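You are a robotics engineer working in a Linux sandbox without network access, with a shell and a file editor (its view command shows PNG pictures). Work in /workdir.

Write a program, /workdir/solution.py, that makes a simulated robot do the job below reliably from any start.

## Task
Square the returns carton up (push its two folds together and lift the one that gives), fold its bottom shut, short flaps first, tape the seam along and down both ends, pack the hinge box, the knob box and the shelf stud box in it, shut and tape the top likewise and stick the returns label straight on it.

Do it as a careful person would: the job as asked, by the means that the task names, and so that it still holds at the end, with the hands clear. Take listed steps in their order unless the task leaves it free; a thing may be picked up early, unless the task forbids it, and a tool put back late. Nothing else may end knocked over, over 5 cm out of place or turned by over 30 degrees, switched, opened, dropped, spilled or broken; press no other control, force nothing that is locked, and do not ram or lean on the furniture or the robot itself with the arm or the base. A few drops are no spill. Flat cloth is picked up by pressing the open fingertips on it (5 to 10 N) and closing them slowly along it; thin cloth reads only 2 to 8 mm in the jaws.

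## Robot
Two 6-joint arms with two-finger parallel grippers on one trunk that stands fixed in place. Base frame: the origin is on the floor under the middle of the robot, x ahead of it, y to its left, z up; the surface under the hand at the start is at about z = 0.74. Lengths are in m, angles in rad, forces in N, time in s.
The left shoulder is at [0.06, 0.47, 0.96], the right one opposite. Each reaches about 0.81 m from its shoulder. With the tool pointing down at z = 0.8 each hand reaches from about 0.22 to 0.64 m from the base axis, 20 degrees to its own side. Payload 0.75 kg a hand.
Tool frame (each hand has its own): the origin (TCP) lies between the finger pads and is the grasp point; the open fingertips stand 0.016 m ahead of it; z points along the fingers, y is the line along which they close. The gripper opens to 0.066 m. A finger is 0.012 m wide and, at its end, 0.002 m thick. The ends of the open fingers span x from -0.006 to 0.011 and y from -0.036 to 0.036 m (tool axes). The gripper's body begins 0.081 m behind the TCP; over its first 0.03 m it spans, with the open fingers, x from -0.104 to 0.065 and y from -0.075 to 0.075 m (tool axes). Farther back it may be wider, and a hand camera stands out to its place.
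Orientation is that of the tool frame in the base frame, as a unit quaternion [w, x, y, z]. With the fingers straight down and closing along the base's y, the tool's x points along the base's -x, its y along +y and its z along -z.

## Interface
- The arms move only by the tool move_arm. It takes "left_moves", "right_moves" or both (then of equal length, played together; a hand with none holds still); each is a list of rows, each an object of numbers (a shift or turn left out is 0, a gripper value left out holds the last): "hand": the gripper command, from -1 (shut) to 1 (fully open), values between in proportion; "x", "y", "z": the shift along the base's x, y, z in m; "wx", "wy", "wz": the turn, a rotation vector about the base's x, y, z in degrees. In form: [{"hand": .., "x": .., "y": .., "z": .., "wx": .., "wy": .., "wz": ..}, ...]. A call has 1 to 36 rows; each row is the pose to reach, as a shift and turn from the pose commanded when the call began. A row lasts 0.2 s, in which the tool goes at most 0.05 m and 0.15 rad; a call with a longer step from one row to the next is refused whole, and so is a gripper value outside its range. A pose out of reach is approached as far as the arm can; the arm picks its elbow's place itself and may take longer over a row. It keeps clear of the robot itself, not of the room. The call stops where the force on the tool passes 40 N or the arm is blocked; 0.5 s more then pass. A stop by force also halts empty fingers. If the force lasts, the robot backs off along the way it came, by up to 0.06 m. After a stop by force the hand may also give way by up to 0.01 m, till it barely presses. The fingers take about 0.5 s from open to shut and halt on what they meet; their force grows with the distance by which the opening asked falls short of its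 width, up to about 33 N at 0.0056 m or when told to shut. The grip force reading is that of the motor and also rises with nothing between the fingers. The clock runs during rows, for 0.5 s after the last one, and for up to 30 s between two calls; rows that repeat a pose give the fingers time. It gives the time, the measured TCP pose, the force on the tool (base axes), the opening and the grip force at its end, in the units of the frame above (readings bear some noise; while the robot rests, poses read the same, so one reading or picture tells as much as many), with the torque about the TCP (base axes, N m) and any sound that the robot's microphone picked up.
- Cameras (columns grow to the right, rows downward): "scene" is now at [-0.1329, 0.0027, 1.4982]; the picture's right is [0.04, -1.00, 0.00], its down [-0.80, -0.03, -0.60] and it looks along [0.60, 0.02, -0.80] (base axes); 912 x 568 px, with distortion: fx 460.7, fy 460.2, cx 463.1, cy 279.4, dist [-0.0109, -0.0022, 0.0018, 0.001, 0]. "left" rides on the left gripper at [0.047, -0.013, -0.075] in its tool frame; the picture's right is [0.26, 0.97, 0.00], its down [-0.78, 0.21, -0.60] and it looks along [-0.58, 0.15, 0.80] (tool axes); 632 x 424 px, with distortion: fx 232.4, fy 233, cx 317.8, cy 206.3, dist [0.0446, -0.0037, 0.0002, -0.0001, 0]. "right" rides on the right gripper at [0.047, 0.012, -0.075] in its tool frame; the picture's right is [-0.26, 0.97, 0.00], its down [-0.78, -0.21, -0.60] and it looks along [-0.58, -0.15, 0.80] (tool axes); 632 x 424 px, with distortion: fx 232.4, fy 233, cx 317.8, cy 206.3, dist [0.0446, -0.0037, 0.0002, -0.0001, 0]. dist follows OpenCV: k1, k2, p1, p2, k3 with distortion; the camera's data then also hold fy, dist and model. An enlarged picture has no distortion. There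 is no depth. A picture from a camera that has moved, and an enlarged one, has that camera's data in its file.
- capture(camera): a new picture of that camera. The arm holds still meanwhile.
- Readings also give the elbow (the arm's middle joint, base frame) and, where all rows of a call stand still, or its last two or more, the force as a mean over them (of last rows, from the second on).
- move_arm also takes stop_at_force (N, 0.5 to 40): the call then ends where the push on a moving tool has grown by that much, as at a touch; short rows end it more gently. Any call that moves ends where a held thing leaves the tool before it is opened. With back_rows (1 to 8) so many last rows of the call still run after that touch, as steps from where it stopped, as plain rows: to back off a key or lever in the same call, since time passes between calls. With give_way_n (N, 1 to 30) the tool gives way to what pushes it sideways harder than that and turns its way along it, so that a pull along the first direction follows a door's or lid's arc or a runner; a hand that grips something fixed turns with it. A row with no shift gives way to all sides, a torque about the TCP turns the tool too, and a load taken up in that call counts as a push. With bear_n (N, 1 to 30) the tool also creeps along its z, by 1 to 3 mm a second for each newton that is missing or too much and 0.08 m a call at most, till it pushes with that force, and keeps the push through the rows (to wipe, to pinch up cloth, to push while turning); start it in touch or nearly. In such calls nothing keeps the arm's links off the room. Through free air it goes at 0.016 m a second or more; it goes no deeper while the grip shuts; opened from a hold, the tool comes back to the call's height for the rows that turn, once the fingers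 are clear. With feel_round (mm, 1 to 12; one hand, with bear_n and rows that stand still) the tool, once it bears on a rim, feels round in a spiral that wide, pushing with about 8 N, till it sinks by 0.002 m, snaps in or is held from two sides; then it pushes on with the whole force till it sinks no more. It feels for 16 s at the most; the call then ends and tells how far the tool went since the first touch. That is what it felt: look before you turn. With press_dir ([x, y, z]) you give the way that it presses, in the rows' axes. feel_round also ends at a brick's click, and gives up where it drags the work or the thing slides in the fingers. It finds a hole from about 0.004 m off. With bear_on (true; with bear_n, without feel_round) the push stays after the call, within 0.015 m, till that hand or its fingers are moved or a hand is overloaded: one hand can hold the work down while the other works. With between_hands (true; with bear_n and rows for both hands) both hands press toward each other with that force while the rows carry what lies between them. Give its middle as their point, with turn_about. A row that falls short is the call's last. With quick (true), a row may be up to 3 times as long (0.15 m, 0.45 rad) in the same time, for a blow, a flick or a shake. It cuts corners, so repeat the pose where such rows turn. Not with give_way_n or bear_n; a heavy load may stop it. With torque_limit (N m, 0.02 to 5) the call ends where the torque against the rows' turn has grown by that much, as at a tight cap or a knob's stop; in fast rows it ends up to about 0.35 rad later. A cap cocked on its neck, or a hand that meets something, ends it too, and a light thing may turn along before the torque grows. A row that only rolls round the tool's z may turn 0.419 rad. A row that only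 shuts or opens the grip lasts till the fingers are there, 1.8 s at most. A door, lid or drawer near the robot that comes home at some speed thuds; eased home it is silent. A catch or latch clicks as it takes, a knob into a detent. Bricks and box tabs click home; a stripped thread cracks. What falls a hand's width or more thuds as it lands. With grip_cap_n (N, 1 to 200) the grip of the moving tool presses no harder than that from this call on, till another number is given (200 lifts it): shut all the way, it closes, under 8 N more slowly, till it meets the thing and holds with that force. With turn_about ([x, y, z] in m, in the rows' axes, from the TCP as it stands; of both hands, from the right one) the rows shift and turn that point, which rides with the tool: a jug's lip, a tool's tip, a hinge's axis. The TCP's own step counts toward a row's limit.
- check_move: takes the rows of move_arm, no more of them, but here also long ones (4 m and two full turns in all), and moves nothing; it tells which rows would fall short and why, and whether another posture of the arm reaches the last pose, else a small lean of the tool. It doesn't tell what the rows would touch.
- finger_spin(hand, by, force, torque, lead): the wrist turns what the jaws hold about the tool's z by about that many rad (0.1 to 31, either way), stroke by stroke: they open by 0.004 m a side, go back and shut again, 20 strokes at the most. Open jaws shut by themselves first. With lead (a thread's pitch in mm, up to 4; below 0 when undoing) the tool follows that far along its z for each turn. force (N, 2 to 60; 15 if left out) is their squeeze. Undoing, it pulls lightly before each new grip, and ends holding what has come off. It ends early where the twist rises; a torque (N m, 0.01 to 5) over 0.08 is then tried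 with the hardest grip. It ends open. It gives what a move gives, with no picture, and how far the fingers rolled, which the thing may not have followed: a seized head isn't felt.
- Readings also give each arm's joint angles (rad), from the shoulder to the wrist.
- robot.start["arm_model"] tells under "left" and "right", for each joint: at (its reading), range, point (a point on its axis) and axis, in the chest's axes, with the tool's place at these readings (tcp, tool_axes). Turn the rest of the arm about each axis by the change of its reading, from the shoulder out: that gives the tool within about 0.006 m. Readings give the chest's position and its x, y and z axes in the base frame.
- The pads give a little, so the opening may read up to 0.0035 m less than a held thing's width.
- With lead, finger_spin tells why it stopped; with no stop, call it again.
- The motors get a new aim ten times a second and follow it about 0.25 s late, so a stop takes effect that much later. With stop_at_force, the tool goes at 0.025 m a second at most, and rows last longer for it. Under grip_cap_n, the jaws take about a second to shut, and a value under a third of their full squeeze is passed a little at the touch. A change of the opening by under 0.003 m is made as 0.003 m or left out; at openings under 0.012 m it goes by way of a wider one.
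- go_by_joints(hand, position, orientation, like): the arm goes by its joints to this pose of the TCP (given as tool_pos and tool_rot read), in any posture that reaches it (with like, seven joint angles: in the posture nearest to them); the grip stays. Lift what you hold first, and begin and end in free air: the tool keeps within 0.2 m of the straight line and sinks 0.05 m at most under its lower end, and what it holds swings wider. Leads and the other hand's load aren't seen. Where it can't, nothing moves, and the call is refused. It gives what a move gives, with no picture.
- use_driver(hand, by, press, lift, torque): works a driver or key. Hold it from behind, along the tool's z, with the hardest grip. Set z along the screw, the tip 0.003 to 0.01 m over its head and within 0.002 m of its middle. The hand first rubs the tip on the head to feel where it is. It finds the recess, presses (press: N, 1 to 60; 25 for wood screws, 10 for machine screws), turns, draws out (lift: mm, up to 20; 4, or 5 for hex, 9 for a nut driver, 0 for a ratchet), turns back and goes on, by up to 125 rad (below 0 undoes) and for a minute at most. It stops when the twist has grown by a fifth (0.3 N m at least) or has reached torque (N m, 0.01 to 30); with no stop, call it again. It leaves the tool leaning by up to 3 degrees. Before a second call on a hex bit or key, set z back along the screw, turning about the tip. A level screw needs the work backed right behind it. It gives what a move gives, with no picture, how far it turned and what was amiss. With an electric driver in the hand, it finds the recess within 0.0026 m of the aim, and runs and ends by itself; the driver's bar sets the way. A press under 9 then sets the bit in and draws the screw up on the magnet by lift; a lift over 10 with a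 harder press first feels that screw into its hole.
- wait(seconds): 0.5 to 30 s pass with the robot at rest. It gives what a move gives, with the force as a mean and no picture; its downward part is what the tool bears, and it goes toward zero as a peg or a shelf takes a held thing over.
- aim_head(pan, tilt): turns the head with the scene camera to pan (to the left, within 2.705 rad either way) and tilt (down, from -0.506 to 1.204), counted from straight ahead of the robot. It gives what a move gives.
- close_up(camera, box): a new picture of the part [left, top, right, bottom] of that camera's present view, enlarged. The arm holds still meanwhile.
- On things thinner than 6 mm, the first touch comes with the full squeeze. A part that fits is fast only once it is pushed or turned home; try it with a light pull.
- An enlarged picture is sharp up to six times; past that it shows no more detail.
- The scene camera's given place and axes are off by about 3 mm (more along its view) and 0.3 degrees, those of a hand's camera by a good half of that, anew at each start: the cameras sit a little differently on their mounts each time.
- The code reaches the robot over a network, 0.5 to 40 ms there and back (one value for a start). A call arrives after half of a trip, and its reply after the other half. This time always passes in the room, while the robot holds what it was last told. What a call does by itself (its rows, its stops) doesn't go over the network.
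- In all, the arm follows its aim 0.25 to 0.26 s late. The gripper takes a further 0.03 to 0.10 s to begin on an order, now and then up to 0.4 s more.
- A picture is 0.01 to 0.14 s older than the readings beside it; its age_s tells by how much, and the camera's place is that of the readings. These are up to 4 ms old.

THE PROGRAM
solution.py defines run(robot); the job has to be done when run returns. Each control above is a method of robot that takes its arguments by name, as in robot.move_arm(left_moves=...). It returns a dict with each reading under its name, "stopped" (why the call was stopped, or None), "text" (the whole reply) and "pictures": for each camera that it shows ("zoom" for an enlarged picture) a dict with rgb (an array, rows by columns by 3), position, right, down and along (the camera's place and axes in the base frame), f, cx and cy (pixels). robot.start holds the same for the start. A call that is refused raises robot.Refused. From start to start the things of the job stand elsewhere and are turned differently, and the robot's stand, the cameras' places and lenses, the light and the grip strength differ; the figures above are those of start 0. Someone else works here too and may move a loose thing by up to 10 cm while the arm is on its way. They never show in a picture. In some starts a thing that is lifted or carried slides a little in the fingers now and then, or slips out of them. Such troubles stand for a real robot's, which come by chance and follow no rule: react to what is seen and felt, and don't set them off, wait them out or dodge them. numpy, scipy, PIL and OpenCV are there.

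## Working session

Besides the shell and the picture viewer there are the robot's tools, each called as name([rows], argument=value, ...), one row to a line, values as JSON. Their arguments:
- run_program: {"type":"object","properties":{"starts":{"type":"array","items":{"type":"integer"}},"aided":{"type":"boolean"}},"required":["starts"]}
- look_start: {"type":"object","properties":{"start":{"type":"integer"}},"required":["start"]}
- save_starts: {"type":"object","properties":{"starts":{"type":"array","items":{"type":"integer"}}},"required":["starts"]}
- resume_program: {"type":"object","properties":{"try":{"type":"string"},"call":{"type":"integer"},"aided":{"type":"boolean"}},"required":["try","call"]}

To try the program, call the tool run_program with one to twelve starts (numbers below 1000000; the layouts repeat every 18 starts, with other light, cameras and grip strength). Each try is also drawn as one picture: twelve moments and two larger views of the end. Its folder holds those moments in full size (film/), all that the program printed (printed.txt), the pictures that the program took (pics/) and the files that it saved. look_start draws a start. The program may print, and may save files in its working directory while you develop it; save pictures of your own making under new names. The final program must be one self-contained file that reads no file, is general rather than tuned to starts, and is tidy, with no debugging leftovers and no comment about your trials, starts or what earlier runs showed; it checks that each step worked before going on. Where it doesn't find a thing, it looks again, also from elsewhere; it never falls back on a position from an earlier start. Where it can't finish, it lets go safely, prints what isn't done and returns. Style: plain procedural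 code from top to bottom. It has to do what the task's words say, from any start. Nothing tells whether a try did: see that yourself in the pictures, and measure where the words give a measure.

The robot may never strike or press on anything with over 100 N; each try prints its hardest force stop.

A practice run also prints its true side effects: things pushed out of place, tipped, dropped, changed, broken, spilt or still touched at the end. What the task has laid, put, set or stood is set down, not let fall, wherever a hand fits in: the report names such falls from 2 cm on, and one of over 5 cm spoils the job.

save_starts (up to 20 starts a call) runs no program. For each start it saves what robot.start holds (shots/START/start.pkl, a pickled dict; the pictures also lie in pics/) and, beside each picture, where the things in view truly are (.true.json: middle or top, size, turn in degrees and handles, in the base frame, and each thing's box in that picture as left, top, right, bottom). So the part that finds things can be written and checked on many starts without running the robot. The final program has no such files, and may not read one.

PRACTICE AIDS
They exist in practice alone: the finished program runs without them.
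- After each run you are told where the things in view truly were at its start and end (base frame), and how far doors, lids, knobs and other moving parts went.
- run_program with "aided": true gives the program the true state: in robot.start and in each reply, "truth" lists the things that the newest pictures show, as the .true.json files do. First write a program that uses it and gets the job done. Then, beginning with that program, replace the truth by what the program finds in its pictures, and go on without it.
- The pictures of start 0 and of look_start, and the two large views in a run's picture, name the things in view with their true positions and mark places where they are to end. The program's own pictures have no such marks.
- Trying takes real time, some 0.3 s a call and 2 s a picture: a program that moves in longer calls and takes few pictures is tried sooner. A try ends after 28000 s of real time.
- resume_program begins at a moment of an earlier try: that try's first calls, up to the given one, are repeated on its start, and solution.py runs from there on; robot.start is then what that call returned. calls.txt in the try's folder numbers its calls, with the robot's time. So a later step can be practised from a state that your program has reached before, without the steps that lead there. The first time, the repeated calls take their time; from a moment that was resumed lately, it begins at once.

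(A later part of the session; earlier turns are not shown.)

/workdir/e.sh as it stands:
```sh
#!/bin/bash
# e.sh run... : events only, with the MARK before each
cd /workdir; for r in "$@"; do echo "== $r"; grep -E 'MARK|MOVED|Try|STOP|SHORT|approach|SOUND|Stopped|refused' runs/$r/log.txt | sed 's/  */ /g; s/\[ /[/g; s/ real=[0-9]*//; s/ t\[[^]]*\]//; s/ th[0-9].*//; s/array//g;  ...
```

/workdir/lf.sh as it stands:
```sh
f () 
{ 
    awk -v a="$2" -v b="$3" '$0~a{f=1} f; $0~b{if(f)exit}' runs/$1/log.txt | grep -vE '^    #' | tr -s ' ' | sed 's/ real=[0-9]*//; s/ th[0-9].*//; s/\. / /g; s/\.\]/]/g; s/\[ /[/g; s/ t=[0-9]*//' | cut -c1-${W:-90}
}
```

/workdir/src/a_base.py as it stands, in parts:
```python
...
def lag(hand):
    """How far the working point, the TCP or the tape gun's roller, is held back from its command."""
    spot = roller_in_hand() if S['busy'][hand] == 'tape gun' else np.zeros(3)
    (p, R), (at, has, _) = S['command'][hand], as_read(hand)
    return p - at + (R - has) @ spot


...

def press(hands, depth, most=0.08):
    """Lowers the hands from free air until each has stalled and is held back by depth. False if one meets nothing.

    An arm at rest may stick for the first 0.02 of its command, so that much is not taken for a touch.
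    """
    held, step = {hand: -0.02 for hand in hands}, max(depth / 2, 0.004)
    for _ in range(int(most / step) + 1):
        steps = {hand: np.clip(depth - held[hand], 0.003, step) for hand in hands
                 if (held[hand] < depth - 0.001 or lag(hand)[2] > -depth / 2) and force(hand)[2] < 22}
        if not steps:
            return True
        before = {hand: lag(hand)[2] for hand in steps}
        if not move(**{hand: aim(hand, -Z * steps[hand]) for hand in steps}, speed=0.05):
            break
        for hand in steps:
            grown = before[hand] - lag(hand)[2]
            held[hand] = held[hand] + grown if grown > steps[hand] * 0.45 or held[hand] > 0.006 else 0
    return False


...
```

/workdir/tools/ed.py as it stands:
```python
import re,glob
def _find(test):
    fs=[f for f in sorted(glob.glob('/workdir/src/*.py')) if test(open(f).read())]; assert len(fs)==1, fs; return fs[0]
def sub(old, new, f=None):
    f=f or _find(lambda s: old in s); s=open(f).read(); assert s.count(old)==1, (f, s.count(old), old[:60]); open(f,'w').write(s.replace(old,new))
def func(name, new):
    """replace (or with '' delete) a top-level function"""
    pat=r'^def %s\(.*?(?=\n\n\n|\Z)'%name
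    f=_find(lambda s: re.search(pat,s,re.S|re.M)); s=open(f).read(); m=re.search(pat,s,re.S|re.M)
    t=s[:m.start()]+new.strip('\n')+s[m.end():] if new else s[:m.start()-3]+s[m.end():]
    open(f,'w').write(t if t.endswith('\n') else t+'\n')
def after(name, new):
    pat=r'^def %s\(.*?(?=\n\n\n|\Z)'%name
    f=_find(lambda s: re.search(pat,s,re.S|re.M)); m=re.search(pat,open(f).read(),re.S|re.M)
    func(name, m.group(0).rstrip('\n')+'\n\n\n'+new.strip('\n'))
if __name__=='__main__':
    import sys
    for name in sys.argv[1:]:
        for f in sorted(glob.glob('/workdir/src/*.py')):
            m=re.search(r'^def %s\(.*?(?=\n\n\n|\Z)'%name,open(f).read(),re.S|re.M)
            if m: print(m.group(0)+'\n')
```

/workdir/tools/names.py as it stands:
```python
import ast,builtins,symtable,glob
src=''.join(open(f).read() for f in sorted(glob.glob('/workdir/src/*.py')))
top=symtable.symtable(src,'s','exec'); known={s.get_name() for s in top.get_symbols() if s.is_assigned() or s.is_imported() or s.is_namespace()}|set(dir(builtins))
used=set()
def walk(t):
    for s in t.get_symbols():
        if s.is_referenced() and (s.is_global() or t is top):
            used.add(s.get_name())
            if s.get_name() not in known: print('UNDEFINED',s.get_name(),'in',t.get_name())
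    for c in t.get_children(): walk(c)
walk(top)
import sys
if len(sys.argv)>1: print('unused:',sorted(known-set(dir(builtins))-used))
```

```bash
cd /workdir && ./e.sh 142_start35 142_start30 142_start2 142_start27; tail -40 runs/142_start35/log.txt | cut -c1-170
```

```text
== 142_start35
[108:shift_box]  MOVED #110 shelf stud box [50. -26. 0.] 2 hand 0.08
 MOVED #111 shelf stud box [28. -14. 0.] 1 hand 0.09
TRY the shelf stud box is not under the hand
 MOVED #136 shelf stud box [-35. 8. 0.] 1 hand 0.05
[961:take_gun] TRY the roller has not met the lid
[1355:take_label] Stopped, because the fingertip has missed the label. Not done: labelling it.
== 142_start30
[56:get_bearings]  MOVED #73 knob box [-30. 7. 0.] 0 hand 0.04
[158:shift_box]  STOP #174 row 1 (right hand): the held thing left the tool
TRY the hinge box has slipped
[267:drag_flat]  MOVED #269 hinge box [10. 18. 0.] 8 hand 0.04
TRY the carton has stayed flat
[391:push_folds]  MOVED #398 hinge box [3. 38. 0.] -1 hand 0.29
[402:stand_up]  MOVED #410 hinge box [-8. 43. 0.] -6 hand 0.23
[683:arrange] TRY the left hand has missed the carton
TRY the left hand has missed the carton
[953:arrange]  SHORT #963 right (row 1: joint 6 at its end (1 is at the shoulder); short by 0.009 m and 0.017 rad)
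[967:turn_over]  approach #972: truly (([0.419, -0.032, 0.829]), (152.914)) -> (([0.432, -0.033, 0.806]), (147.003)) seen (([0.44 , -0.025, 0.792]
TRY the carton has been moved
[1025:pack_box] TRY no hand can get at the hinge box
TRY no hand can get at the hinge box
Stopped, because no hand can get at the hinge box. Not done: packing the boxes, folding its top shut, taping its top, labelling it
== 142_start2
[56:get_bearings]  MOVED #58 hinge box [-29. 38. 0.] -1 hand 0.08
 MOVED #59 hinge box [-27. 35. 0.] 0 hand 0.09
TRY the hinge box is not under the hand
[174:drag_flat] TRY the carton has stayed flat
== 142_start27
[718:arrange]  STOP #728 row 1 (left hand):  40 N 
[730:turn_over]  approach #734: truly (([0.357, -0.034, 0.792]), (-177.0)) -> (([0.349, -0.056, 0.792]), (-170.0)) seen (([0.349, -0.055, 0.792]),
TRY the carton has been moved
[843:pack_box]  MOVED #852 knob box [12. 2. 0.] -1 hand 0.15
[1026:put_gun_back]  SHORT #1037 right (row 1: the arm would meet the robot's body; short by 0.004 m and 0.0 rad)
[1118:take_gun]  SHORT #1164 left (row 23: the arm would meet the robot's body; short by 0.01 m and 0.0 rad)
[1210:put_gun_back]  approach #1265: truly (([0.366, -0.126, 0.792]), (179.0)) -> (([0.341, -0.119, 0.792]), (174.0)) seen (([0.339, -0.119, 0.792]), 
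TRY the carton has been moved
 SHORT #1272 right (row 15: the arm would meet the robot's body; short by 0.008 m and 0.017 rad)
 SHORT #1275 right (row 1: the arm would meet the robot's body; short by 0.022 m and 0.035 rad)
the robot refused go_by_joints: it found no way there; nothing moved
 SHORT #1277 right (row 1: the arm would meet the robot's body; short by 0.02 m and 0.035 rad)
the robot refused go_by_joints: it found no way there; nothing moved
 approach #1278: truly None -> (([0.341, -0.119, 0.792]), (174.0)) seen (([0.339, -0.119, 0.792]), (174.434)) m0.98
TRY an arm falls short
 SHORT #1285 right (row 16: the arm would meet the robot's body; short by 0.022 m and 0.035 rad)
the robot refused go_by_joints: it found no way there; nothing moved
 SHORT #1287 right (row 1: the arm would meet the robot's body; short by 0.02 m and 0.035 rad)
the robot refused go_by_joints: it found no way there; nothing moved
 SHORT #1289 right (row 1: the arm would meet the robot's body; short by 0.021 m and 0.035 rad)
the robot refused go_by_joints: it found no way there; nothing moved
 approach #1290: truly None -> (([0.341, -0.119, 0.792]), (174.0)) seen (([0.339, -0.119, 0.792]), (174.434)) m0.98
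Stopped, because an arm falls short. Not done: taping its top, labelling it.
    #1262 [104   0 -39] lag[-39  16   2] F[6 0 0] M-0.70 o22.6 TRUE [127.  15. -41.] t69 sw2 C[-3. -2.] -1
    #1263 [104  -1 -45] lag[-41  17   2] F[ 7 -1  0] M-0.68 o22.6 TRUE [127.  15. -47.] t69 sw3 C[-3. -2.] -1
    #1264 [83  2 52] lag[-1  7 42] F[ 0  0 -7] M0.06 o21.7 TRUE [81. 25. 46.] t97 sw2 C[-3. -2.] -1
   wall done
    #1269 [ 417 -414  -70] lag[ 5 -5  9] F[ 4  1 -1] M-0.01 o21.7 TRUE [ 431. -403.  -79.] t1 sw46 C[-3. -2.] -1
   gun [ 0.525 -0.508] 23 err [2. 8.] 0.4 1
MARK 1273 put_gun_back t=1432 real=2130 O[0.433 0.034 0.792] y-23.0 t[-0. -0.  1.] th88.9 bb=90 bt=90 fb=90 ft=90 lb=90 lt=91 
   carton #1279 [0.435 0.035] -21.2 [] m0.97   
   tape #1280 ########## near wall True
   carton #1281 [0.436 0.035] -21.3 [] m0.97   
   choose to_turn [0.44 0.  ] 0 18
   choose to_tape [0.44 0.03] -20 40
   carton #1285 [0.435 0.035] -21.4 [] m0.97 err [2. 1.] 1.6  th88.9 bb=90 bt=90 fb=90 ft=90 lb=90 lt=91 rt=90 
   stroke -> [0.44 0.  ] 3
   carton #1295 [0.436 0.007] 0.7 [] m0.97 err [1. 1.] 0.7  th88.9 bb=90 bt=90 fb=90 ft=90 lb=90 lt=91 rt=90 
   carton #1299 [0.436 0.007] 0.7 [] m0.97 err [1. 1.] 0.7  th88.9 bt=90 fb=90 ft=90 lb=90 lt=91 rt=90 
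   stroke -> [0.44 0.  ] 93
   carton #1311 [ 0.435 -0.002] 74.8 [] m0.98 err [-0.  0.] -0.2  th88.8 bb=90 bt=90 fb=90 ft=90 lb=90 lt=91 rt=90 
   carton #1314 [ 0.435 -0.002] 74.7 [] m0.97 err [-0. -0.] -0.3  th88.8 bb=90 bt=90 fb=90 ft=90 lb=90 lt=91 rt=90 
   stroke -> [0.44 0.  ] 93
   carton #1325 [0.439 0.002] 86.6 [] m0.98 err [1. 1.] 0.6  th88.8 bb=90 bt=90 fb=90 ft=90 lb=90 lt=91 rt=90 
   carton #1329 [0.439 0.002] 86.6 [] m0.98 err [1. 1.] 0.6  th88.8 bb=90 bt=90 ft=90 lb=90 lt=91 rt=90 
   stroke -> [0.44 0.03] 160
   carton #1340 [0.437 0.034] 159.6 [] m0.97 err [3. 1.] 0.6  th88.8 bt=90 fb=90 ft=90 lb=90 lt=91 rb=90 rt=90 
MARK 1340 arrange t=1500 real=2219 O[0.434 0.033 0.792] y159.0 t[-0. -0.  1.] th88.8 bt=90 fb=90 ft=90 lb=90 lt=91 rb=90 rt=90 
   carton #1342 [0.436 0.034] -20.1 [] m0.97   
   tape #1343 ########## near wall True
MARK 1343 tape_seam t=1504 real=2223  
   label [0.631 0.173] 2 err [-4.  0.] 0.4
   carton #1346 [0.437 0.034] -19.9 [] m0.97   
   choose to_turn [0.44 0.  ] 0 18
   choose to_label [0.42 0.01] -20 26
MARK 1346 arrange t=1505 real=2226  
MARK 1355 take_label t=1522 real=2244 O[0.434 0.033 0.792] y159.0 t[-0. -0.  1.] th88.8 bb=90 bt=90 fb=90 ft=90 lb=90 lt=91 
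   carton #1356 [0.436 0.035] -20.8 [] m0.95 err [2. 2.] 0.2  th88.8 bb=90 bt=90 fb=90 ft=90 lt=91 rb=90 rt=90 
   stuck (array([ 2., 35.,  0.]), np.float64(-8.8))
   label at [ 6. 32. 10.] -4 12 [0.845, 0.87]
   stuck (array([ 1., 27.,  0.]), np.float64(3.0))
   label at [ 5. 28.  9.] 5 10 [0.845, 0.867]
Stopped, because the fingertip has missed the label. Not done: labelling it.
```

```bash
cd /workdir && cat dev/harness.py
```

```text
# ---- development harness ----
import pickle as _pk, base64 as _b64, zlib as _zl, time as _tm, traceback as _tb
np.set_printoptions(precision=3, suppress=True, linewidth=200)
T = {}; _LOG = {}; _PICS = []; V = {'n': _BASE, 'verbose': 0, 'keep': 0}
class _Spy:
    def __init__(s, robot): s._r = robot; s.start = robot.start; s.Refused = robot.Refused
    def __getattr__(s, name):
        f = getattr(s._r, name)
        def g(**kw):
            r = f(**kw); V['n'] += 1; V['last'] = r
            if 'truth' in r:
                T.clear(); T.update({t['name']: t for t in r['truth']}); old = V.setdefault('all', {})
                for k, t in T.items():
                    if k in old and 'centre' in t and ('box' in k or 'gun' in k or 'feeder' in k or k == 'returns carton') and 'left_tool_pos' in r:
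                        d = vec(*t['centre']) - old[k]['centre']; near = min(np.linalg.norm(vec(*r[h + '_tool_pos']) - old[k]['centre']) for h in HANDS)
                        if np.linalg.norm(d) > 0.012 and abs(d[2]) < 0.004 and not any(S.get('busy', {}).values()) and (k != 'returns carton' or near > 0.2) and V.get('seen', {}).get(k, 0) > V['n'] - 8 and not ('box' in k and V.get('packed')):
                            print('   MOVED #%d' % V['n'], k, np.round(d * 1000), '%.0f' % wrap(t['yaw'] - old[k]['yaw']), 'hand %.2f' % near)
                    V.setdefault('seen', {})[k] = V['n']
                old.update(T)
            if name in ('capture', 'close_up') and V['keep']:
                _PICS.append((V['n'], {k: (cv2.imencode('.jpg', v, [1, 97])[1] if k == 'rgb' else v) for k, v in list(r['pictures'].values())[0].items()}, dict(T), {k: v for k, v in S.items() if k in ('carton', 'flaps', 'scene wood', 'left wood', 'right wood', 'gun in hand', 'eye offsets', 'joint offsets', 'command', 'trim', 'near edge', 'left edge')}, {k: v for k, v in S['reading'].items() if k not in ('pictures', 'truth')}))
            if r.get('sound') and 'none' not in str(r['sound']).lower(): print('   SOUND #%d' % V['n'], r['sound'])
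            if name == 'move_arm':
                if r['stopped']: print('   STOP #%d' % V['n'], r['stopped'])
                for line in r['text'].split('\n'):
                    if 'short by' in line: print('   SHORT #%d' % V['n'], line[:260])
                if V['verbose']: S['reading'] = r; V['show'] = 1
            return r
        return g
def hands(tag=''):
    r = S['reading']; s = '   %s #%d' % (tag, V['n'])
    for h in HANDS: s += ' %s%s lag%s F%s o%.0f' % (h[0], measured(h)[0], np.round(lag(h) * 1000).astype(int), np.round(r[h + '_contact_force']).astype(int), opening(h) * 1000)
    print(s)
def true_carton():
    c = T.get('returns carton'); w = [(k, T['returns carton %s wall' % k]) for k in ('left', 'right', 'back') if 'returns carton %s wall' % k in T]
    if not c or not w: return None
    th = 180 - w[0][1]['now'] if w[0][0] == 'back' else w[0][1]['now']
    u = heading(c['yaw']); t = unit(-vec(*w[0][1]['axis'])); u = unit(u - t * (u @ t)); n = np.cross(u, t)
    return vec(*c['centre']) + 0.00175 * n + 0.075 * (cos(th) * u + sin(th) * n), bearing(u), t, th
def cs():
    c = true_carton()
    s = 'O%s y%.1f t%s th%.1f ' % (c[0], c[1], np.round(c[2], 1), c[3]) if c else ' '.join('w%.1f' % f['now'] for k, f in T.items() if 'left wall' in k) + ' '
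    for k, f in sorted(T.items()):
        if 'flap' in k and abs(f['now']) > 3: s += '%s=%.0f ' % (''.join(w[0] for w in k.split()[2:4]), f['now'])
    return s
def brief():
    c = true_carton(); O, yaw = S['carton']
    return ('C%s %.0f' % (np.round((c[0] - O) @ turn(Z, yaw) * 1000).astype(int), wrap(c[1] - yaw, 180)) if c else '') + cs().split(']')[-1]
def mark(tag=''):
    d = {k: v for k, v in S.items() if k != 'robot' and not k.endswith(' view')}
    d['reading'] = {k: v for k, v in S['reading'].items() if k not in ('pictures', 'truth')}
    if 'scene view' in S: d['scene view'] = {k: (v.shape if k == 'rgb' else v) for k, v in S['scene view'].items() if k == 'rgb' or np.size(v) < 10}
    _LOG[V['n']] = _pk.dumps(d); print('MARK %d %s t=%.0f real=%.0f %s' % (V['n'], tag, S['reading']['t'], _tm.time() - V['t0'], cs()))
def _after(name, report):
    if name not in globals(): return
    f = globals()[name]
    def g(*a, **k):
        r = f(*a, **k)
        try: report(r, *a, **k)
        except Exception as e: print('   (monitor %s: %r)' % (name, e))
        return r
    g.__name__ = name; globals()[name] = g
def _err(name, c, yaw, off=0):
    t = T.get(name)
    return '%s %.0f' % (c[:2], yaw) + (' err %s %.1f' % (np.round((c[:2] - t['centre'][:2]) * 1000), wrap(yaw - t['yaw'] - off, 180)) if t else ' no truth')
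def _carton_report(r, *a, **k):
    c = true_carton(); O, yaw = S['carton']
    print('   carton #%d %s %.1f %s m%.2f' % (V['n'], O[:2], yaw, np.round(r), V.get('match', 0)), 'err %s %.1f' % (np.round((O - c[0])[:2] * 1000), wrap(yaw - c[1], 180)) if c else '', cs().split(']')[-1])
def _move_report(r, *a, **k):
    if V.pop('show', 0): hands(brief() if V['verbose'] > 1 else '')
    for h in HANDS:
        q = S['reading'][h + '_joint angles']
        if (q[5] < -0.05) != V.get('back' + h, False): V['back' + h] = q[5] < -0.05; print('   wrist', h, 'bent back' if q[5] < -0.05 else 'usual', '#%d' % V['n'])
_after('move', _move_report)
_after('find_carton', lambda r, *a, **k: V.update(match=r[1]))
_after('see_carton', _carton_report)
_after('see_box', lambda r, name: print('   %s #%d' % (name, V['n']), _err(name, *r)))
_after('see_label', lambda r: print('   label', _err('returns label', *r, 90)))
_after('see_gun', lambda r: print('   gun', _err('blue tape gun', vec(*r[:2]), r[2]), r[3]))
_after('choose', lambda r, needs, *a: V.get('quiet') or print('   choose', needs.__qualname__.split('.')[0], r[0][:2], r[1], '%.0f' % (r[2] * 1000)))
_after('take_box', lambda r, hand, name, grasp: (hands('took %s %s' % (name, np.round(grasp, 2))), name in T and print('      box-tip', np.round(measured(hand)[1].T @ (T[name]['centre'] - measured(hand)[0] - measured(hand)[1] @ TIP) * 1000), T[name]['tilt'])))
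_after('find_tape', lambda r, *a: print('   tape #%d' % V['n'], ''.join('.' if any(abs(g - a) < 0.001 for g in r[0]) else '#' for a in np.linspace(-0.099, 0.099, 10)), 'near wall', r[1]))
def _gun_report(r, *a, **k):
    o, ih = gun_in_hand(); d = np.degrees(turn_between(np.diag([-1.0, 1, -1]), ih)); print('   sight #%d roller' % V['n'], np.round((roller_in_hand() - vec(-0.1955, -0.033, -0.013)) * 1000), 'turn', np.round(d))
_after('sight_gun', _gun_report)
def roller(tag=''):
    O, yaw = S['carton']; B = turn(Z, yaw); print('   %s #%d roller %s lag %s F%s o%.0f' % (tag, V['n'], np.round((roller_point() - lid(O)) @ B * 1000), np.round(lag('right') @ B * 1000), np.round(S['reading']['right_contact_force'] @ B), opening('right') * 1000))
def true_gun():
    from scipy.optimize import least_squares
    g = T['blue tape gun']; c = vec(*g['centre']); d = c - g['handles'][0]; R0 = measured('right')[1] @ gun_in_hand()[1]
    def f(v):
        R = Rotation.from_rotvec(v).as_matrix() @ R0
        return np.r_[(R @ vec(0.093, 0.0175, 0) - d) / 0.0007, (np.degrees(np.arccos(R[2, 2])) - g['tilt']) / 0.4, wrap(bearing(R[:, 0]) - g['yaw']) / 0.4 * np.hypot(R[0, 0], R[1, 0]), v * 8]
    R = Rotation.from_rotvec(least_squares(f, vec(.01, .01, .01)).x).as_matrix() @ R0
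    return c + R @ ROLLER, R
def truly(tag=''):
    c = true_carton(); s = ''
    if c and 'blue tape gun' in T:
        B = turn(Z, wrap(c[1], 180)); P, R = true_gun(); s = 'TRUE %s t%.0f sw%.0f' % (np.round((P - lid(c[0])) @ B * 1000), np.degrees(np.arctan2(-R[2, 0], (R[:, 0] @ B)[0])), np.degrees(np.arcsin((R[:, 0] @ B)[1]))) + ' C%s %.0f' % (np.round((c[0] - S['carton'][0]) @ B * 1000)[:2], wrap(c[1] - S['carton'][1], 180))
    O, yaw = S['carton']; B = turn(Z, yaw)
    print('   %s #%d %s lag%s F%s M%.2f o%.1f %s' % (tag, V['n'], np.round((roller_point() - lid(O)) @ B * 1000).astype(int), np.round(lag('right') @ B * 1000).astype(int), np.round(S['reading']['right_contact_force'] @ B).astype(int), S['reading']['right_ft_torque'] @ B[:, 1], opening('right') * 1000, s))
_after('carry_gun', lambda r, *a, **k: V.get('roll') and truly())

_after('tape_wall', lambda r: print('   wall done'))
_after('fold_short', lambda r: V.update(packed=1))
def _label_report(r, *a):
    t = T.get('returns label'); print('   held label #%d' % V['n'], r and (r[0], round(r[1], 1)), t and (vec(*t['centre']), t['yaw'] + 90, t.get('tilt')))
_after('find_held_label', _label_report)
_after('calibrate', lambda r: print('   calibration eye', np.round(S['eye offsets'][:3] * 1000), np.round(np.degrees(S['eye offsets'][3:]), 1), *[np.round(np.degrees(S['joint offsets'][h]), 1) for h in HANDS]))
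def _gunfind_report(r, pic):
    if pic['f'] < 300 and pic['rgb'].shape[0] == 424: print('   gun by hand', r and _err('blue tape gun', vec(*r[:2]), r[2]))
_after('find_gun', _gunfind_report)
_after('flap_raised', lambda r, *a: print('   raised flap', r, cs().split(']')[-1]))
_plan = plan_work
def plan_work(): V['quiet'] = 1; _plan(); V['quiet'] = 0
for _n in _TRACE.split(): _after(_n, lambda r, *a, _n=_n, **k: mark(_n))
def blank(): call('close_up', camera='scene', box=[0, 0, 64, 40])
def peek(size=0.4, point=None): look_close(S['carton'][0] + Z * 0.03 if point is None else point, size)
_run = run
def run(robot):
    import sys
    spy = _Spy(robot); V['t0'] = _tm.time(); out = sys.stdout; sys.stdout = open('log.txt', 'w', buffering=1)
    try:
        if not _STATE and not _PLAN: V['keep'] = V['roll'] = 1; return _run(spy)
        if _STATE:
            r = robot.start; key = np.r_[r['left_tool_pos'], r['right_tool_pos'], r['t'] / 1000]
            V['n'], key0, state = min(_STATE, key=lambda s: np.linalg.norm(key - s[1])); V['base'] = V['n']
            if np.linalg.norm(key - key0) > 0.006: print('   REPLAY DIFFERS', np.round(key - key0, 3))
            S.update(_pk.loads(_zl.decompress(_b64.b64decode(state)))); S['robot'] = spy
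            T.update({t['name']: t for t in r.get('truth', [])})
            S['scene view']['rgb'] = np.zeros(S['scene view']['rgb'], np.uint8)
        else: start_up(spy)
        exec(_PLAN, globals())
    except Exception: print(''.join(_tb.format_exc().splitlines(True)[-9:])); hands('at error'); mark('error')
    finally:
        _pk.dump(_LOG, open('states.pkl', 'wb'))
        if _PICS: _pk.dump(_PICS, open('pics.pkl', 'wb'))
        sys.stdout.close(); sys.stdout = out; lines = open('log.txt').read().split('\n')
        print('\n'.join(l[:150] for l in lines if l.startswith(('Try', 'Stop', 'The', '   STOP', '   MOVED', '   REPLAY')) or 'Error' in l)[-700:])
        blank()
def gunpose(*a, **k):
    g = T.get('blue tape gun'); g and print('      gun', g['centre'], g['yaw'], g['tilt'])
_approach = approach
def approach(*a, **k):
    before = true_carton()
    try: return _approach(*a, **k)
    except RuntimeError:
        c = true_carton(); print('   approach #%d: truly' % V['n'], before and before[:2], '->', c and c[:2], 'seen', S['carton'], 'm%.2f' % V.get('match', 0)); raise
_after('stroke', lambda r, *a: print('   stroke ->', S['carton'][0][:2], round(S['carton'][1])))

def tips(tag=''):
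    c = true_carton(); O, yaw = S['carton']; yt = yaw + wrap(c[1] - yaw, 180); B = turn(Z, yt); s = ''
    for h in HANDS:
        p, R, _ = measured(h); s += ' %s%s g%s F%s' % (h[0], np.round((p + R @ TIP - c[0]) @ B * 1000).astype(int), np.round(lag(h) @ B * 1000).astype(int), np.round(force(h) @ B).astype(int))
    s = '%s C%s %.0f %s%s' % (tag, np.round((c[0] - O) @ B * 1000).astype(int)[:2], yt - yaw, ' '.join('%s=%.0f' % (k.split()[2][0], f['now']) for k, f in sorted(T.items()) if ('top flap' if O[2] == UPRIGHT else 'bottom flap') in k), s)
    print(' '.join(s.split()).replace('[ ', '['))
def inside():
    c = true_carton(); O, yaw = S['carton']; yt = yaw + wrap(c[1] - yaw, 180); B = turn(Z, yt)
    print('   inside', *['%s%s %.0f t%.0f' % (k[0], np.round((T[k]['centre'] - at_height(c[0], TABLE)) @ B * 1000).astype(int), wrap(T[k]['yaw'] - yt - 90, 180), T[k].get('tilt', 0)) for k in BOXES if k in T and np.linalg.norm(T[k]['centre'] - c[0]) < 0.13])
_after('pack_box', lambda r, *a: inside())
def lab(*a,**k):
    t=T.get("returns label"); c=true_carton(); O,yaw=(c[0],wrap(c[1],180)) if c else S["carton"]
    t and print("   label at", np.round((vec(*t["centre"])-lid(O))@turn(Z,yaw)*1000), round(t["yaw"]+90-yaw), t["tilt"], t["foot_top_z"])
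_after('find_laid_label', lambda r, *a: (print('   stuck', r and (np.round((r[0] - lid(S['carton'][0])) @ turn(Z, S['carton'][1]) * 1000), round(r[1] - S['carton'][1], 1))), lab()))
_after('follow_carton', lambda r: _carton_report([]))
def ingun(tag=''):
    peek(0.3, measured('right')[0])
    if 'blue tape gun' not in T: return print('   ingun o%.1f' % (opening('right') * 1000))
    P, R = true_gun(); c = P - R @ ROLLER; p, H, _ = measured('right')
    print('   ingun o%.1f g%.0f' % (opening('right') * 1000, S['reading']['right_grip_force']), np.round((p - c) @ R * 1000), np.round(np.degrees(turn_between(GUN_AS_TAKEN[1], H.T @ R))))
_after('grip_gun', lambda r, gun, pose: print('   gripped o%.1f miss%s lag%.0f F%.0f' % (opening('right') * 1000, np.round((measured('right')[0] - pose[0]) @ pose[1] * 1000).astype(int), lag('right')[2] * 1000, force('right')[2])))
```

```bash
cd /workdir && grep -n "MARK" runs/142_start30/log.txt | cut -c1-120 | sed -n 1,60p; . ./lf.sh; W=130 f 142_start30 'MARK 683' 'MARK 8[0-9][0-9]' | head -40
```

```text
16:MARK 56 get_bearings t=54 real=96 O[ 0.485 -0.338  0.746] y-109.9 t[ 0.9 -0.3 -0. ] th2.0 
20:MARK 76 shift_box t=80 real=125 O[ 0.485 -0.338  0.746] y-109.9 t[ 0.9 -0.3 -0. ] th2.0 
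25:MARK 100 shift_box t=110 real=163 O[ 0.485 -0.338  0.746] y-109.9 t[ 0.9 -0.3 -0. ] th2.0 
30:MARK 129 shift_box t=139 real=201 O[ 0.485 -0.338  0.746] y-109.9 t[ 0.9 -0.3 -0. ] th2.0 
35:MARK 158 shift_box t=170 real=242 O[ 0.485 -0.338  0.746] y-109.9 t[ 0.9 -0.3 -0. ] th2.0 
45:MARK 216 shift_box t=232 real=314 O[ 0.485 -0.338  0.746] y-109.9 t[ 0.9 -0.3 -0. ] th2.0 
47:MARK 217 shift_box t=232 real=315 O[ 0.485 -0.338  0.746] y-109.9 t[ 0.9 -0.3 -0. ] th2.0 
51:MARK 240 drag_flat t=251 real=346 O[ 0.461 -0.281  0.746] y-107.5 t[ 1.  -0.3 -0. ] th2.0 
54:MARK 267 drag_flat t=275 real=385 O[ 0.465 -0.285  0.746] y-79.0 t[ 1.   0.2 -0. ] th2.0 
63:MARK 360 drag_flat t=386 real=532 O[ 0.422 -0.193  0.746] y-89.4 t[ 1.  0. -0.] th2.0 
67:MARK 391 push_folds t=436 real=622 O[ 0.412 -0.166  0.8  ] y-90.6 t[ 1. -0. -0.] th48.8 
72:MARK 402 stand_up t=462 real=654 O[ 0.342 -0.205  0.866] y-89.0 t[-0. -0. -1.] th33.2 
78:MARK 418 make_square t=502 real=717  
81:MARK 426 lay_short_flaps t=521 real=740 O[ 0.373 -0.088  0.866] y-90.0 t[-0. -0. -1.] th90.7 lb=62 rb=63 
85:MARK 427 arrange t=521 real=741 O[ 0.373 -0.088  0.866] y-90.0 t[-0. -0. -1.] th90.7 lb=62 rb=63 
88:MARK 435 sink_short_flaps t=553 real=784 O[ 0.371 -0.089  0.866] y-90.0 t[-0. -0. -1.] th89.1 lb=81 rb=91 
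95:MARK 449 arrange t=570 real=807 O[ 0.406 -0.147  0.866] y-13.0 t[-0. -0. -1.] th87.4 lb=81 rb=91 
103:MARK 502 fold_long t=618 real=896 O[ 0.416 -0.125  0.866] y-16.0 t[-0. -0. -1.] th87.9 bb=79 bt=6 fb=89 lb=90 rb=91 
108:MARK 515 take_gun t=637 real=931 O[ 0.416 -0.125  0.866] y-16.0 t[-0. -0. -1.] th87.9 bb=79 bt=5 fb=89 lb=90 rb=91 
192:MARK 620 put_gun_back t=734 real=1110 O[ 0.418 -0.115  0.866] y-12.0 t[-0. -0. -1.] th87.9 bb=90 fb=90 lb=90 rb=90 
210:MARK 683 arrange t=799 real=1195 O[ 0.414 -0.168  0.866] y157.0 t[-0. -0. -1.] th87.4 bb=90 fb=90 lb=90 rb=90 
223:MARK 743 take_gun t=856 real=1268 O[ 0.413 -0.168  0.866] y157.0 t[-0. -0. -1.] th87.4 bb=90 fb=90 lb=90 rb=90 
327:MARK 873 put_gun_back t=971 real=1456 O[ 0.421 -0.152  0.866] y165.0 t[-0. -0. -1.] th87.4 bb=90 fb=90 lb=90 rb=90 
345:MARK 934 arrange t=1034 real=1529 O[ 0.413 -0.169  0.866] y-24.0 t[-0. -0. -1.] th87.5 bb=90 fb=90 lb=90 rb=90 
348:MARK 937 tape_seam t=1039 real=1533  fb=90 
356:MARK 953 arrange t=1056 real=1553 O[ 0.423 -0.205  0.866] y-23.0 t[-0. -0. -1.] th87.5 bb=90 fb=90 lb=90 rb=90 
361:MARK 967 turn_over t=1082 real=1586 O[ 0.419 -0.032  0.829] y152.9 t[-0.3 -0.4  0.9] th87.4 bb=90 fb=90 lb=90 rb=90 
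368:MARK 986 spread_flaps t=1114 real=1624 O[ 0.428 -0.033  0.792] y148.0 t[-0. -0.  1.] th87.4 bb=90 bt=-47 fb=90 ft=-6
373:MARK 1025 pack_box t=1154 real=1668 O[ 0.401 -0.015  0.792] y149.0 t[-0. -0.  1.] th87.4 bb=90 bt=-46 fb=90 ft=-62 l
MARK 683 arrange O[0.414 -0.168 0.866] y157.0 t[-0 -0 -1]
 carton #684 [0.41 -0.17] -22.8 [] m0.97 err [-4 -1] 0.2
 carton #688 [0.411 -0.17 ] -22.9 [] m0.95 err [-3 -1] 0.1
Trying again, because the left hand has missed the carton
 carton #702 [0.411 -0.17 ] -22.9 [] m0.94 err [-3 -1] 0.1
 carton #706 [0.411 -0.17 ] -22.7 [] m0.94 err [-3 -1] 0.3
Trying again, because the left hand has missed the carton
 carton #720 [0.411 -0.17 ] -22.7 [] m0.94 err [-3 -1] 0.3
 carton #724 [0.411 -0.17 ] -22.6 [] m0.95 err [-3 -1] 0.4
 gun [0.492 -0.655] 5 err [-3 -2] -0.9 1
 gun by hand [0.489 -0.657] 5 err [-6 -4] -1.3
 gripped o19.8 miss[1 2 1] lag-9 F4
MARK 743 take_gun O[0.413 -0.168 0.866] y157.0 t[-0 -0 -1]
 carton #744 [0.411 -0.17 ] -22.7 [] m0.94 err [-2 -2] 0.3
 sight #748 roller [-0 -0 5] turn [-0 1 -0]
 sight #762 roller [4 -0 -0] turn [-0 -1 -0]
 carton #778 [0.411 -0.171] -22.9 [] m0.94 err [-2 -2] 0.1
 tape #779 ######### near wall True
 sight #783 roller [4 -0 8] turn [-0 2 -0]
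 sight #795 roller [4 -0 1] turn [-0 -0 -0]
 carton #805 [0.412 -0.171] -22.9 [] m0.94 err [-1 -3] 0.1
 tape #806 ########## near wall True
 sight #810 roller [4 -0 8] turn [-0 2 0]
 sight #821 roller [4 -0 2] turn [-0 0 0]
 carton #839 [0.408 -0.171] -20.4 [] m0.93 err [-2 -2] -0.4
 sight #840 roller [4 -0 3] turn [-0 0 -0]
 wall done
 gun [0.486 -0.66 ] 5 err [-3 -0] -0.5 1
MARK 873 put_gun_back O[0.421 -0.152 0.866] y165.0 t[-0 -0 -1]
```

```bash
cd /workdir && ./b.sh -r 142_start30 683 -r 142_start35 1355 'V["verbose"]=1
if V["base"]==683: hold_carton()
else: stick_label()'
```

```text
built
```

resume_program(try="142_start30", call=683, aided=true)

```text
start 30: the program ran to its end; ended at 809 s after 15 calls; force stops 0; side effects: rt carton back bottom is still touched; picture: runs/143_start30/film.png
truly, at the start (base frame, m): hinge box middle [0.503, -0.082, 0.759], turned -149.0 degrees; returns carton inside top [0.467, -0.253, 0.818], turned -110.0 degrees; knob box middle [0.487, 0.038, 0.759], turned 85.0 degrees; shelf stud box middle [0.358, -0.124, 0.754], turned -162.0 degrees; returns label middle [0.578, 0.049, 0.815], turned -80.0 degrees; returns carton back wall middle [0.459, -0.409, 0.751], turned to 178.0 degrees (shut 90.0, open 0.0); returns carton back bottom flap middle [0.376, -0.379, 0.751], turned to 0.0 degrees (shut 90.0, open 0.0); returns carton right bottom flap middle [0.367, -0.414, 0.744], turned to -0.0 degrees (shut 90.0, open 0.0); returns carton front bottom flap middle [0.426, -0.238, 0.742], turned to 0.0 degrees (shut 90.0, open 0.0); returns carton back top flap middle [0.543, -0.439, 0.751], turned to 0.0 degrees (shut 90.0, open 0.0); returns carton left bottom flap middle [0.441, -0.206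, 0.748], turned to 0.0 degrees (shut 90.0, open 0.0); returns carton left wall middle [0.521, -0.235, 0.748], turned to 2.0 degrees (shut 90.0, open 0.0); returns carton front top flap middle [0.593, -0.298, 0.742], turned to 0.0 degrees (shut 90.0, open 0.0); returns carton left top flap middle [0.601, -0.263, 0.748], turned to 0.0 degrees (shut 90.0, open 0.0); leaflet middle [0.78, -0.385, 0.873], turned -85.0 degrees; blue tape gun middle [0.494, -0.665, 0.769], turned 3.0 degrees
truly, at the end (base frame, m): returns carton middle [0.447, -0.099, 0.866], turned 157.0 degrees; hinge box middle [0.433, 0.103, 0.759], turned 171.0 degrees; knob box middle [0.454, 0.343, 0.759], turned 31.0 degrees; shelf stud box middle [0.376, 0.26, 0.754], turned -59.0 degrees; returns label middle [0.578, 0.049, 0.815], turned -80.0 degrees; returns carton right bottom flap middle [0.345, -0.141, 0.913], turned to 90.4 degrees (shut 90.0, open 0.0); returns carton back bottom flap middle [0.396, -0.203, 0.917], turned to 90.2 degrees (shut 90.0, open 0.0); returns carton right wall middle [0.311, -0.125, 0.866], turned to 87.4 degrees (shut 90.0, open 0.0); returns carton front bottom flap middle [0.432, -0.134, 0.917], turned to 90.2 degrees (shut 90.0, open 0.0); returns carton left wall middle [0.517, -0.211, 0.866], turned to 87.4 degrees (shut 90.0, open 0.0); returns carton left bottom flap middle [0.483, -0.195, 0.913], turned to 89.9 degrees (shut 90.0, open 0.0); returns carton back wall middle [0.382, -0.238, 0.866], turned to 92.6 degrees (shut 90.0, open 0.0); returns carton left top flap middle [0.517, -0.211, 0.782], turned to 0.7 degrees (shut 90.0, open 0.0); returns carton right top flap middle [0.31, -0.125, 0.782], turned to -1.0 degrees (shut 90.0, open 0.0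); returns carton back top flap middle [0.381, -0.238, 0.778], turned to -0.3 degrees (shut 90.0, open 0.0); returns carton front top flap middle [0.446, -0.099, 0.778], turned to 0.5 degrees (shut 90.0, open 0.0)
truly, parts that move: returns carton back wall turns from 90 (shut) to 0 (open) degrees: 178 at the start, 45 to 178 on the way, 92.6 at the end; returns carton back bottom flap turns from 90 (shut) to 0 (open) degrees: 0 at the start, -7.9 to 90.3 on the way, 90.2 at the end; returns carton right bottom flap turns from 90 (shut) to 0 (open) degrees: -0 at the start, -7.8 to 149.4 on the way, 90.4 at the end; returns carton front bottom flap turns from 90 (shut) to 0 (open) degrees: 0 at the start, -0.1 to 90.3 on the way, 90.2 at the end; returns carton back top flap turns from 90 (shut) to 0 (open) degrees: 0 at the start, -1.2 to 7.6 on the way, -0.3 at the end; returns carton left bottom flap turns from 90 (shut) to 0 (open) degrees: 0 at the start, -8.4 to 134.6 on the way, 89.9 at the end; returns carton left wall turns from 90 (shut) to 0 (open) degrees: 2 at the start, 2 to 135 on the way, 87.4 at the end; returns carton front top flap turns from 90 (shut) to 0 (open) degrees: 0 at the start, -1.3 to 7.1 on the way, 0.5 at the end
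    raise RuntimeError(trouble)
RuntimeError: the left hand has missed the carton
```

```bash
cd /workdir && cut -c1-90 runs/143_start30/log.txt | head -30
```

```text
   carton #684 [ 0.41 -0.17] -22.8 [] m0.97 err [-4. -1.] 0.2  th87.4 bb=90 fb=90 lb=90 rb
    #686 l[ 0.344 -0.152  0.965] lag[-5 -3 11] F[-4  7  0] o33 r[ 0.473 -0.303  0.896] lag
    #687 l[ 0.341 -0.153  0.96 ] lag[-6 -3 16] F[ 5 -5  2] o33 r[ 0.473 -0.303  0.896] lag
   carton #688 [ 0.41  -0.169] -22.7 [] m0.95 err [-4. -1.] 0.3  th87.4 bb=90 fb=90 lb=90 
    #689 l[ 0.34  -0.153  0.949] lag[-5 -3 17] F[ 4 -5  0] o33 r[ 0.473 -0.303  0.896] lag
    #690 l[ 0.341 -0.154  0.95 ] lag[-6 -2  8] F[1 0 2] o33 r[ 0.473 -0.303  0.896] lag[ 2
    #691 l[ 0.341 -0.154  0.943] lag[-6 -2  6] F[ 0 -1  1] o33 r[ 0.473 -0.303  0.896] lag
    #692 l[ 0.341 -0.153  0.937] lag[-6 -2  5] F[ 0 -1  1] o33 r[ 0.473 -0.303  0.896] lag
    #693 l[ 0.341 -0.153  0.933] lag[-5 -2  3] F[-3  4  5] o33 r[ 0.473 -0.303  0.896] lag
    #694 l[ 0.34  -0.153  0.933] lag[-5 -2 -1] F[-4  4  5] o33 r[ 0.473 -0.303  0.896] lag
    #695 l[ 0.341 -0.154  0.932] lag[-5 -1 -4] F[-2  4  6] o33 r[ 0.473 -0.303  0.896] lag
    #696 l[ 0.341 -0.155  0.933] lag[-5 -1 -7] F[ 2 -2  6] o33 r[ 0.473 -0.303  0.896] lag
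    #697 l[ 0.34  -0.156  0.933] lag[ -5   0 -10] F[-1  1  8] o33 r[ 0.473 -0.303  0.896] 
    exec(_PLAN, globals())
    ~~~~^^^^^^^^^^^^^^^^^^
  File "<string>", line 2, in <module>
  File "solution.py", line 2156, in hold_carton
    require(press(['left'], 0.018), 'the left hand has missed the carton')
    ~~~~~~~^^^^^^^^^^^^^^^^^^^^^^^^^^^^^^^^^^^^^^^^^^^^^^^^^^^^^^^^^^^^^^^
  File "solution.py", line 207, in require
    raise RuntimeError(trouble)
RuntimeError: the left hand has missed the carton

   at error #697 l[ 0.34  -0.156  0.933] lag[ -5   0 -10] F[-1  1  8] o33 r[ 0.473 -0.303 
MARK 697 error t=809 real=9 O[ 0.414 -0.168  0.866] y157.0 t[-0. -0. -1.] th87.4 bb=90 fb=
```

resume_program(try="142_start35", call=1355, aided=true)

```text
start 35: the program ran to its end; ended at 1548 s after 24 calls; force stops 0; side effects: rt label is still touched; picture: runs/144_start35/film.png
truly, at the start (base frame, m): returns carton middle [0.428, -0.191, 0.742], turned -60.0 degrees; hinge box middle [0.348, 0.117, 0.759], turned -89.0 degrees; returns carton inside top [0.39, -0.214, 0.818], turned -60.0 degrees; knob box middle [0.381, 0.0, 0.759], turned -128.0 degrees; shelf stud box middle [0.492, 0.038, 0.754], turned -81.0 degrees; returns label middle [0.635, 0.173, 0.815], turned -88.0 degrees; returns carton left bottom flap middle [0.337, -0.204, 0.748], turned to 0.0 degrees (shut 90.0, open 0.0); returns carton left wall middle [0.411, -0.161, 0.748], turned to 2.0 degrees (shut 90.0, open 0.0); returns carton front bottom flap middle [0.352, -0.236, 0.742], turned to 0.0 degrees (shut 90.0, open 0.0); returns carton left top flap middle [0.484, -0.118, 0.748], turned to 0.0 degrees (shut 90.0, open 0.0); returns carton front top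 flap middle [0.505, -0.147, 0.742], turned to 0.0 degrees (shut 90.0, open 0.0); returns carton back bottom flap middle [0.427, -0.365, 0.751], turned to 0.0 degrees (shut 90.0, open 0.0); returns carton back wall middle [0.504, -0.321, 0.751], turned to 178.0 degrees (shut 90.0, open 0.0); label feeder middle [0.661, 0.174, 0.777], turned -88.0 degrees; returns carton back top flap middle [0.581, -0.276, 0.751], turned to 0.0 degrees (shut 90.0, open 0.0)
truly, at the end (base frame, m): returns carton middle [0.408, -0.039, 0.792], turned 159.0 degrees; hinge box middle [0.441, 0.024, 0.763], turned 70.0 degrees; returns carton inside top [0.436, 0.033, 0.748], turned 159.0 degrees; knob box middle [0.43, 0.03, 0.801], turned -110.0 degrees; shelf stud box middle [0.38, 0.046, 0.761], turned 70.0 degrees; returns label middle [0.449, 0.055, 0.857], turned -110.0 degrees; returns carton right top flap middle [0.366, 0.061, 0.839], turned to 89.9 degrees (shut 90.0, open 0.0); returns carton back top flap middle [0.447, 0.07, 0.843], turned to 90.2 degrees (shut 90.0, open 0.0); returns carton left top flap middle [0.503, 0.006, 0.839], turned to 90.6 degrees (shut 90.0, open 0.0); returns carton front top flap middle [0.422, -0.003, 0.843], turned to 90.1 degrees (shut 90.0, open 0.0); returns carton back wall middle [0.461, 0.106, 0.792], turned to 91.2 degrees (shut 90.0, open 0.0); returns carton right wall middle [0.33, 0.074, 0.792], turned to 88.8 degrees (shut 90.0, open 0.0); returns carton left wall middle [0.539, -0.007, 0.792], turned to 88.8 degrees (shut 90.0, open 0.0); returns carton left bottom flap middle [0.503, 0.006, 0.745], turned to 89.7 degrees (shut 90.0, open 0.0); returns carton back bottom flap middle [0.447, 0.07, 0.742], turned to 90.0 degrees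 (shut 90.0, open 0.0); returns carton front bottom flap middle [0.422, -0.003, 0.742], turned to 90.0 degrees (shut 90.0, open 0.0)
truly, parts that move: returns carton left bottom flap turns from 90 (shut) to 0 (open) degrees: 0 at the start, -9 to 151.8 on the way, 89.7 at the end; returns carton left wall turns from 90 (shut) to 0 (open) degrees: 2 at the start, 2 to 135 on the way, 88.8 at the end; returns carton front bottom flap turns from 90 (shut) to 0 (open) degrees: 0 at the start, -0.2 to 90.4 on the way, 90 at the end; returns carton left top flap turns from 90 (shut) to 0 (open) degrees: 0 at the start, -1.5 to 149.1 on the way, 90.6 at the end; returns carton front top flap turns from 90 (shut) to 0 (open) degrees: 0 at the start, -98.3 to 90.4 on the way, 90.1 at the end; returns carton back bottom flap turns from 90 (shut) to 0 (open) degrees: 0 at the start, -7.8 to 90.3 on the way, 90 at the end; returns carton back wall turns from 90 (shut) to 0 (open) degrees: 178 at the start, 45 to 178 on the way, 91.2 at the end; returns carton back top flap turns from 90 (shut) to 0 (open) degrees: 0 at the start, -98.6 to 90.4 on the way, 90.2 at the end
    raise RuntimeError(trouble)
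RuntimeError: the fingertip has missed the label
```

```bash
cd /workdir && grep '#13' runs/144_start35/log.txt | sed 's/ l\[.* r\[/ r[/' | cut -c1-90 | tail -19
```

```text
    #1359 r[ 0.287 -0.621  1.033] lag[-6 -4 -3] F[3 0 2] o66
    #1361 r[ 0.287 -0.621  1.033] lag[-6 -4 -3] F[ 2 -1  2] o66
    #1363 r[0.486 0.05  0.877] lag[ 0 -1 25] F[7 8 0] o0
    #1364 r[0.488 0.05  0.893] lag[-3  0 23] F[7 6 0] o0
    #1365 r[0.488 0.049 0.891] lag[-3  0 19] F[5 7 1] o0
    #1366 r[0.488 0.049 0.887] lag[-3  0 17] F[6 6 0] o0
    #1367 r[0.489 0.05  0.886] lag[-4  0 13] F[5 5 1] o0
    #1368 r[0.49  0.05  0.884] lag[-5 -1  9] F[2 3 1] o0
    #1369 r[0.489 0.05  0.881] lag[-4  0  8] F[3 3 1] o0
    #1370 r[0.49  0.049 0.879] lag[-5  0  7] F[3 3 1] o0
    #1371 r[0.489 0.05  0.877] lag[-4  0  6] F[2 3 1] o0
    #1372 r[0.489 0.05  0.875] lag[-4  0  5] F[2 3 2] o0
    #1373 r[0.49  0.05  0.874] lag[-5  0  3] F[2 2 1] o0
    #1374 r[0.489 0.049 0.871] lag[-4  0  2] F[2 2 1] o0
    #1375 r[0.489 0.05  0.87 ] lag[-4 -1  1] F[1 1 2] o0
    #1376 r[0.489 0.05  0.867] lag[-4 -1  0] F[2 0 1] o0
    #1377 r[0.488 0.05  0.864] lag[-3 -1  1] F[1 2 1] o0
    #1378 r[0.488 0.05  0.86 ] lag[-3 -1  1] F[1 1 1] o0
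   at error #1378 r[0.488 0.05  0.86 ] lag[-3 -1  1] F[1 1 1] o0
```

```bash
cd /workdir && PYTHONPATH=tools python3 - <<'P'
from ed import *
sub("def press(hands, depth, most=0.08):","def press(hands, depth, most=0.1):")
sub("""    for _ in range(int(most / step) + 1):
        steps = {hand: np.clip(depth""","""    while most > 0:
        steps = {hand: np.clip(depth""")
sub("""        before = {hand: lag(hand)[2] for hand in steps}
""","""        before, most = {hand: lag(hand)[2] for hand in steps}, most - max(steps.values())
""")
P
awk '/MARK 961/{f=1} f; /Trying/{if(f)exit}' runs/142_start35/log.txt | tr -s ' ' | cut -c1-110 | tail -24
```

```text
MARK 961 take_gun t=1113 real=1617 O[0.438 0.031 0.792] y169.0 t[-0. -0. 1.] th88.9 bb=90 bt=74 fb=90 ft=83 lb
 carton #962 [0.44 0.031] -9.5 [] m0.92 err [2. 1.] 1.5 th88.9 bb=90 bt=74 fb=90 ft=83 lt=91 rb=90 rt=89 
 sight #966 roller [ 0. 0. 14.] turn [-0. 3. -0.]
 #967 [68 2 38] lag[ 3 5 34] F[ 8 7 -4] M0.13 o21.7 TRUE [62. -0. 46.] t97 sw-1 C[-1. -1.] -1
 #968 [70 1 36] lag[ 1 5 30] F[ 6 6 -4] M0.08 o21.7 TRUE [65. -1. 46.] t97 sw-1 C[-1. -1.] -1
 #969 [70 1 30] lag[ 1 5 30] F[ 5 6 -4] M0.05 o21.7 TRUE [64. -1. 40.] t97 sw-1 C[-1. -1.] -1
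 #970 [70 1 27] lag[ 2 6 27] F[ 4 4 -4] M0.09 o21.7 TRUE [65. -2. 35.] t96 sw-1 C[-1. -1.] -1
 #971 [70 1 23] lag[ 1 6 25] F[ 5 3 -3] M0.04 o21.7 TRUE [65. -2. 32.] t96 sw-1 C[-1. -1.] -1
 #972 [70 1 21] lag[ 2 5 21] F[ 2 3 -4] M0.08 o21.7 TRUE [64. -1. 30.] t96 sw-0 C[-1. -1.] -1
 #973 [71 2 20] lag[ 1 4 16] F[ 3 3 -1] M0.21 o21.7 TRUE [65. -1. 29.] t97 sw0 C[-1. -1.] -1
 #974 [71 2 17] lag[ 1 4 14] F[3 1 0] M0.23 o21.7 TRUE [67. 0. 25.] t96 sw0 C[-1. -1.] -1
 #975 [71 2 16] lag[ 1 5 11] F[3 2 1] M0.25 o21.7 TRUE [67. -2. 23.] t96 sw0 C[-1. -1.] -1
 #976 [71 2 15] lag[1 4 8] F[2 1 1] M0.26 o21.7 TRUE [64. -1. 24.] t97 sw1 C[-1. -1.] -1
 #977 [71 2 13] lag[1 4 6] F[2 0 0] M0.30 o21.7 TRUE [65. -2. 21.] t96 sw1 C[-1. -1.] -1
 #978 [71 3 13] lag[1 3 4] F[1 0 1] M0.30 o21.7 TRUE [66. -0. 20.] t96 sw1 C[-1. -1.] -1
 #979 [71 2 11] lag[0 4 3] F[0 1 1] M0.34 o21.7 TRUE [66. 0. 18.] t96 sw1 C[-1. -1.] -1
 #980 [72 3 7] lag[0 3 3] F[0 1 1] M0.29 o21.7 TRUE [66. -0. 15.] t96 sw1 C[-1. -1.] -1
 #981 [72 3 6] lag[0 3 2] F[1 0 0] M0.25 o21.7 TRUE [66. 1. 14.] t96 sw1 C[-1. -1.] -1
 #982 [72 4 2] lag[0 3 2] F[1 1 2] M0.35 o21.7 TRUE [67. -0. 10.] t96 sw1 C[-1. -1.] -1
 #983 [72 4 2] lag[ 0 2 -1] F[0 1 3] M0.33 o21.7 TRUE [68. -2. 10.] t95 sw1 C[-1. -1.] -1
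 #984 [72 5 2] lag[ 0 1 -4] F[1 0 3] M0.36 o21.7 TRUE [66. 1. 10.] t96 sw1 C[-1. -1.] -1
 #985 [72 6 2] lag[ 0 0 -7] F[-1 0 5] M0.33 o21.7 TRUE [66. -1. 11.] t96 sw1 C[-1. -1.] -1
Trying again, because the roller has not met the lid
```

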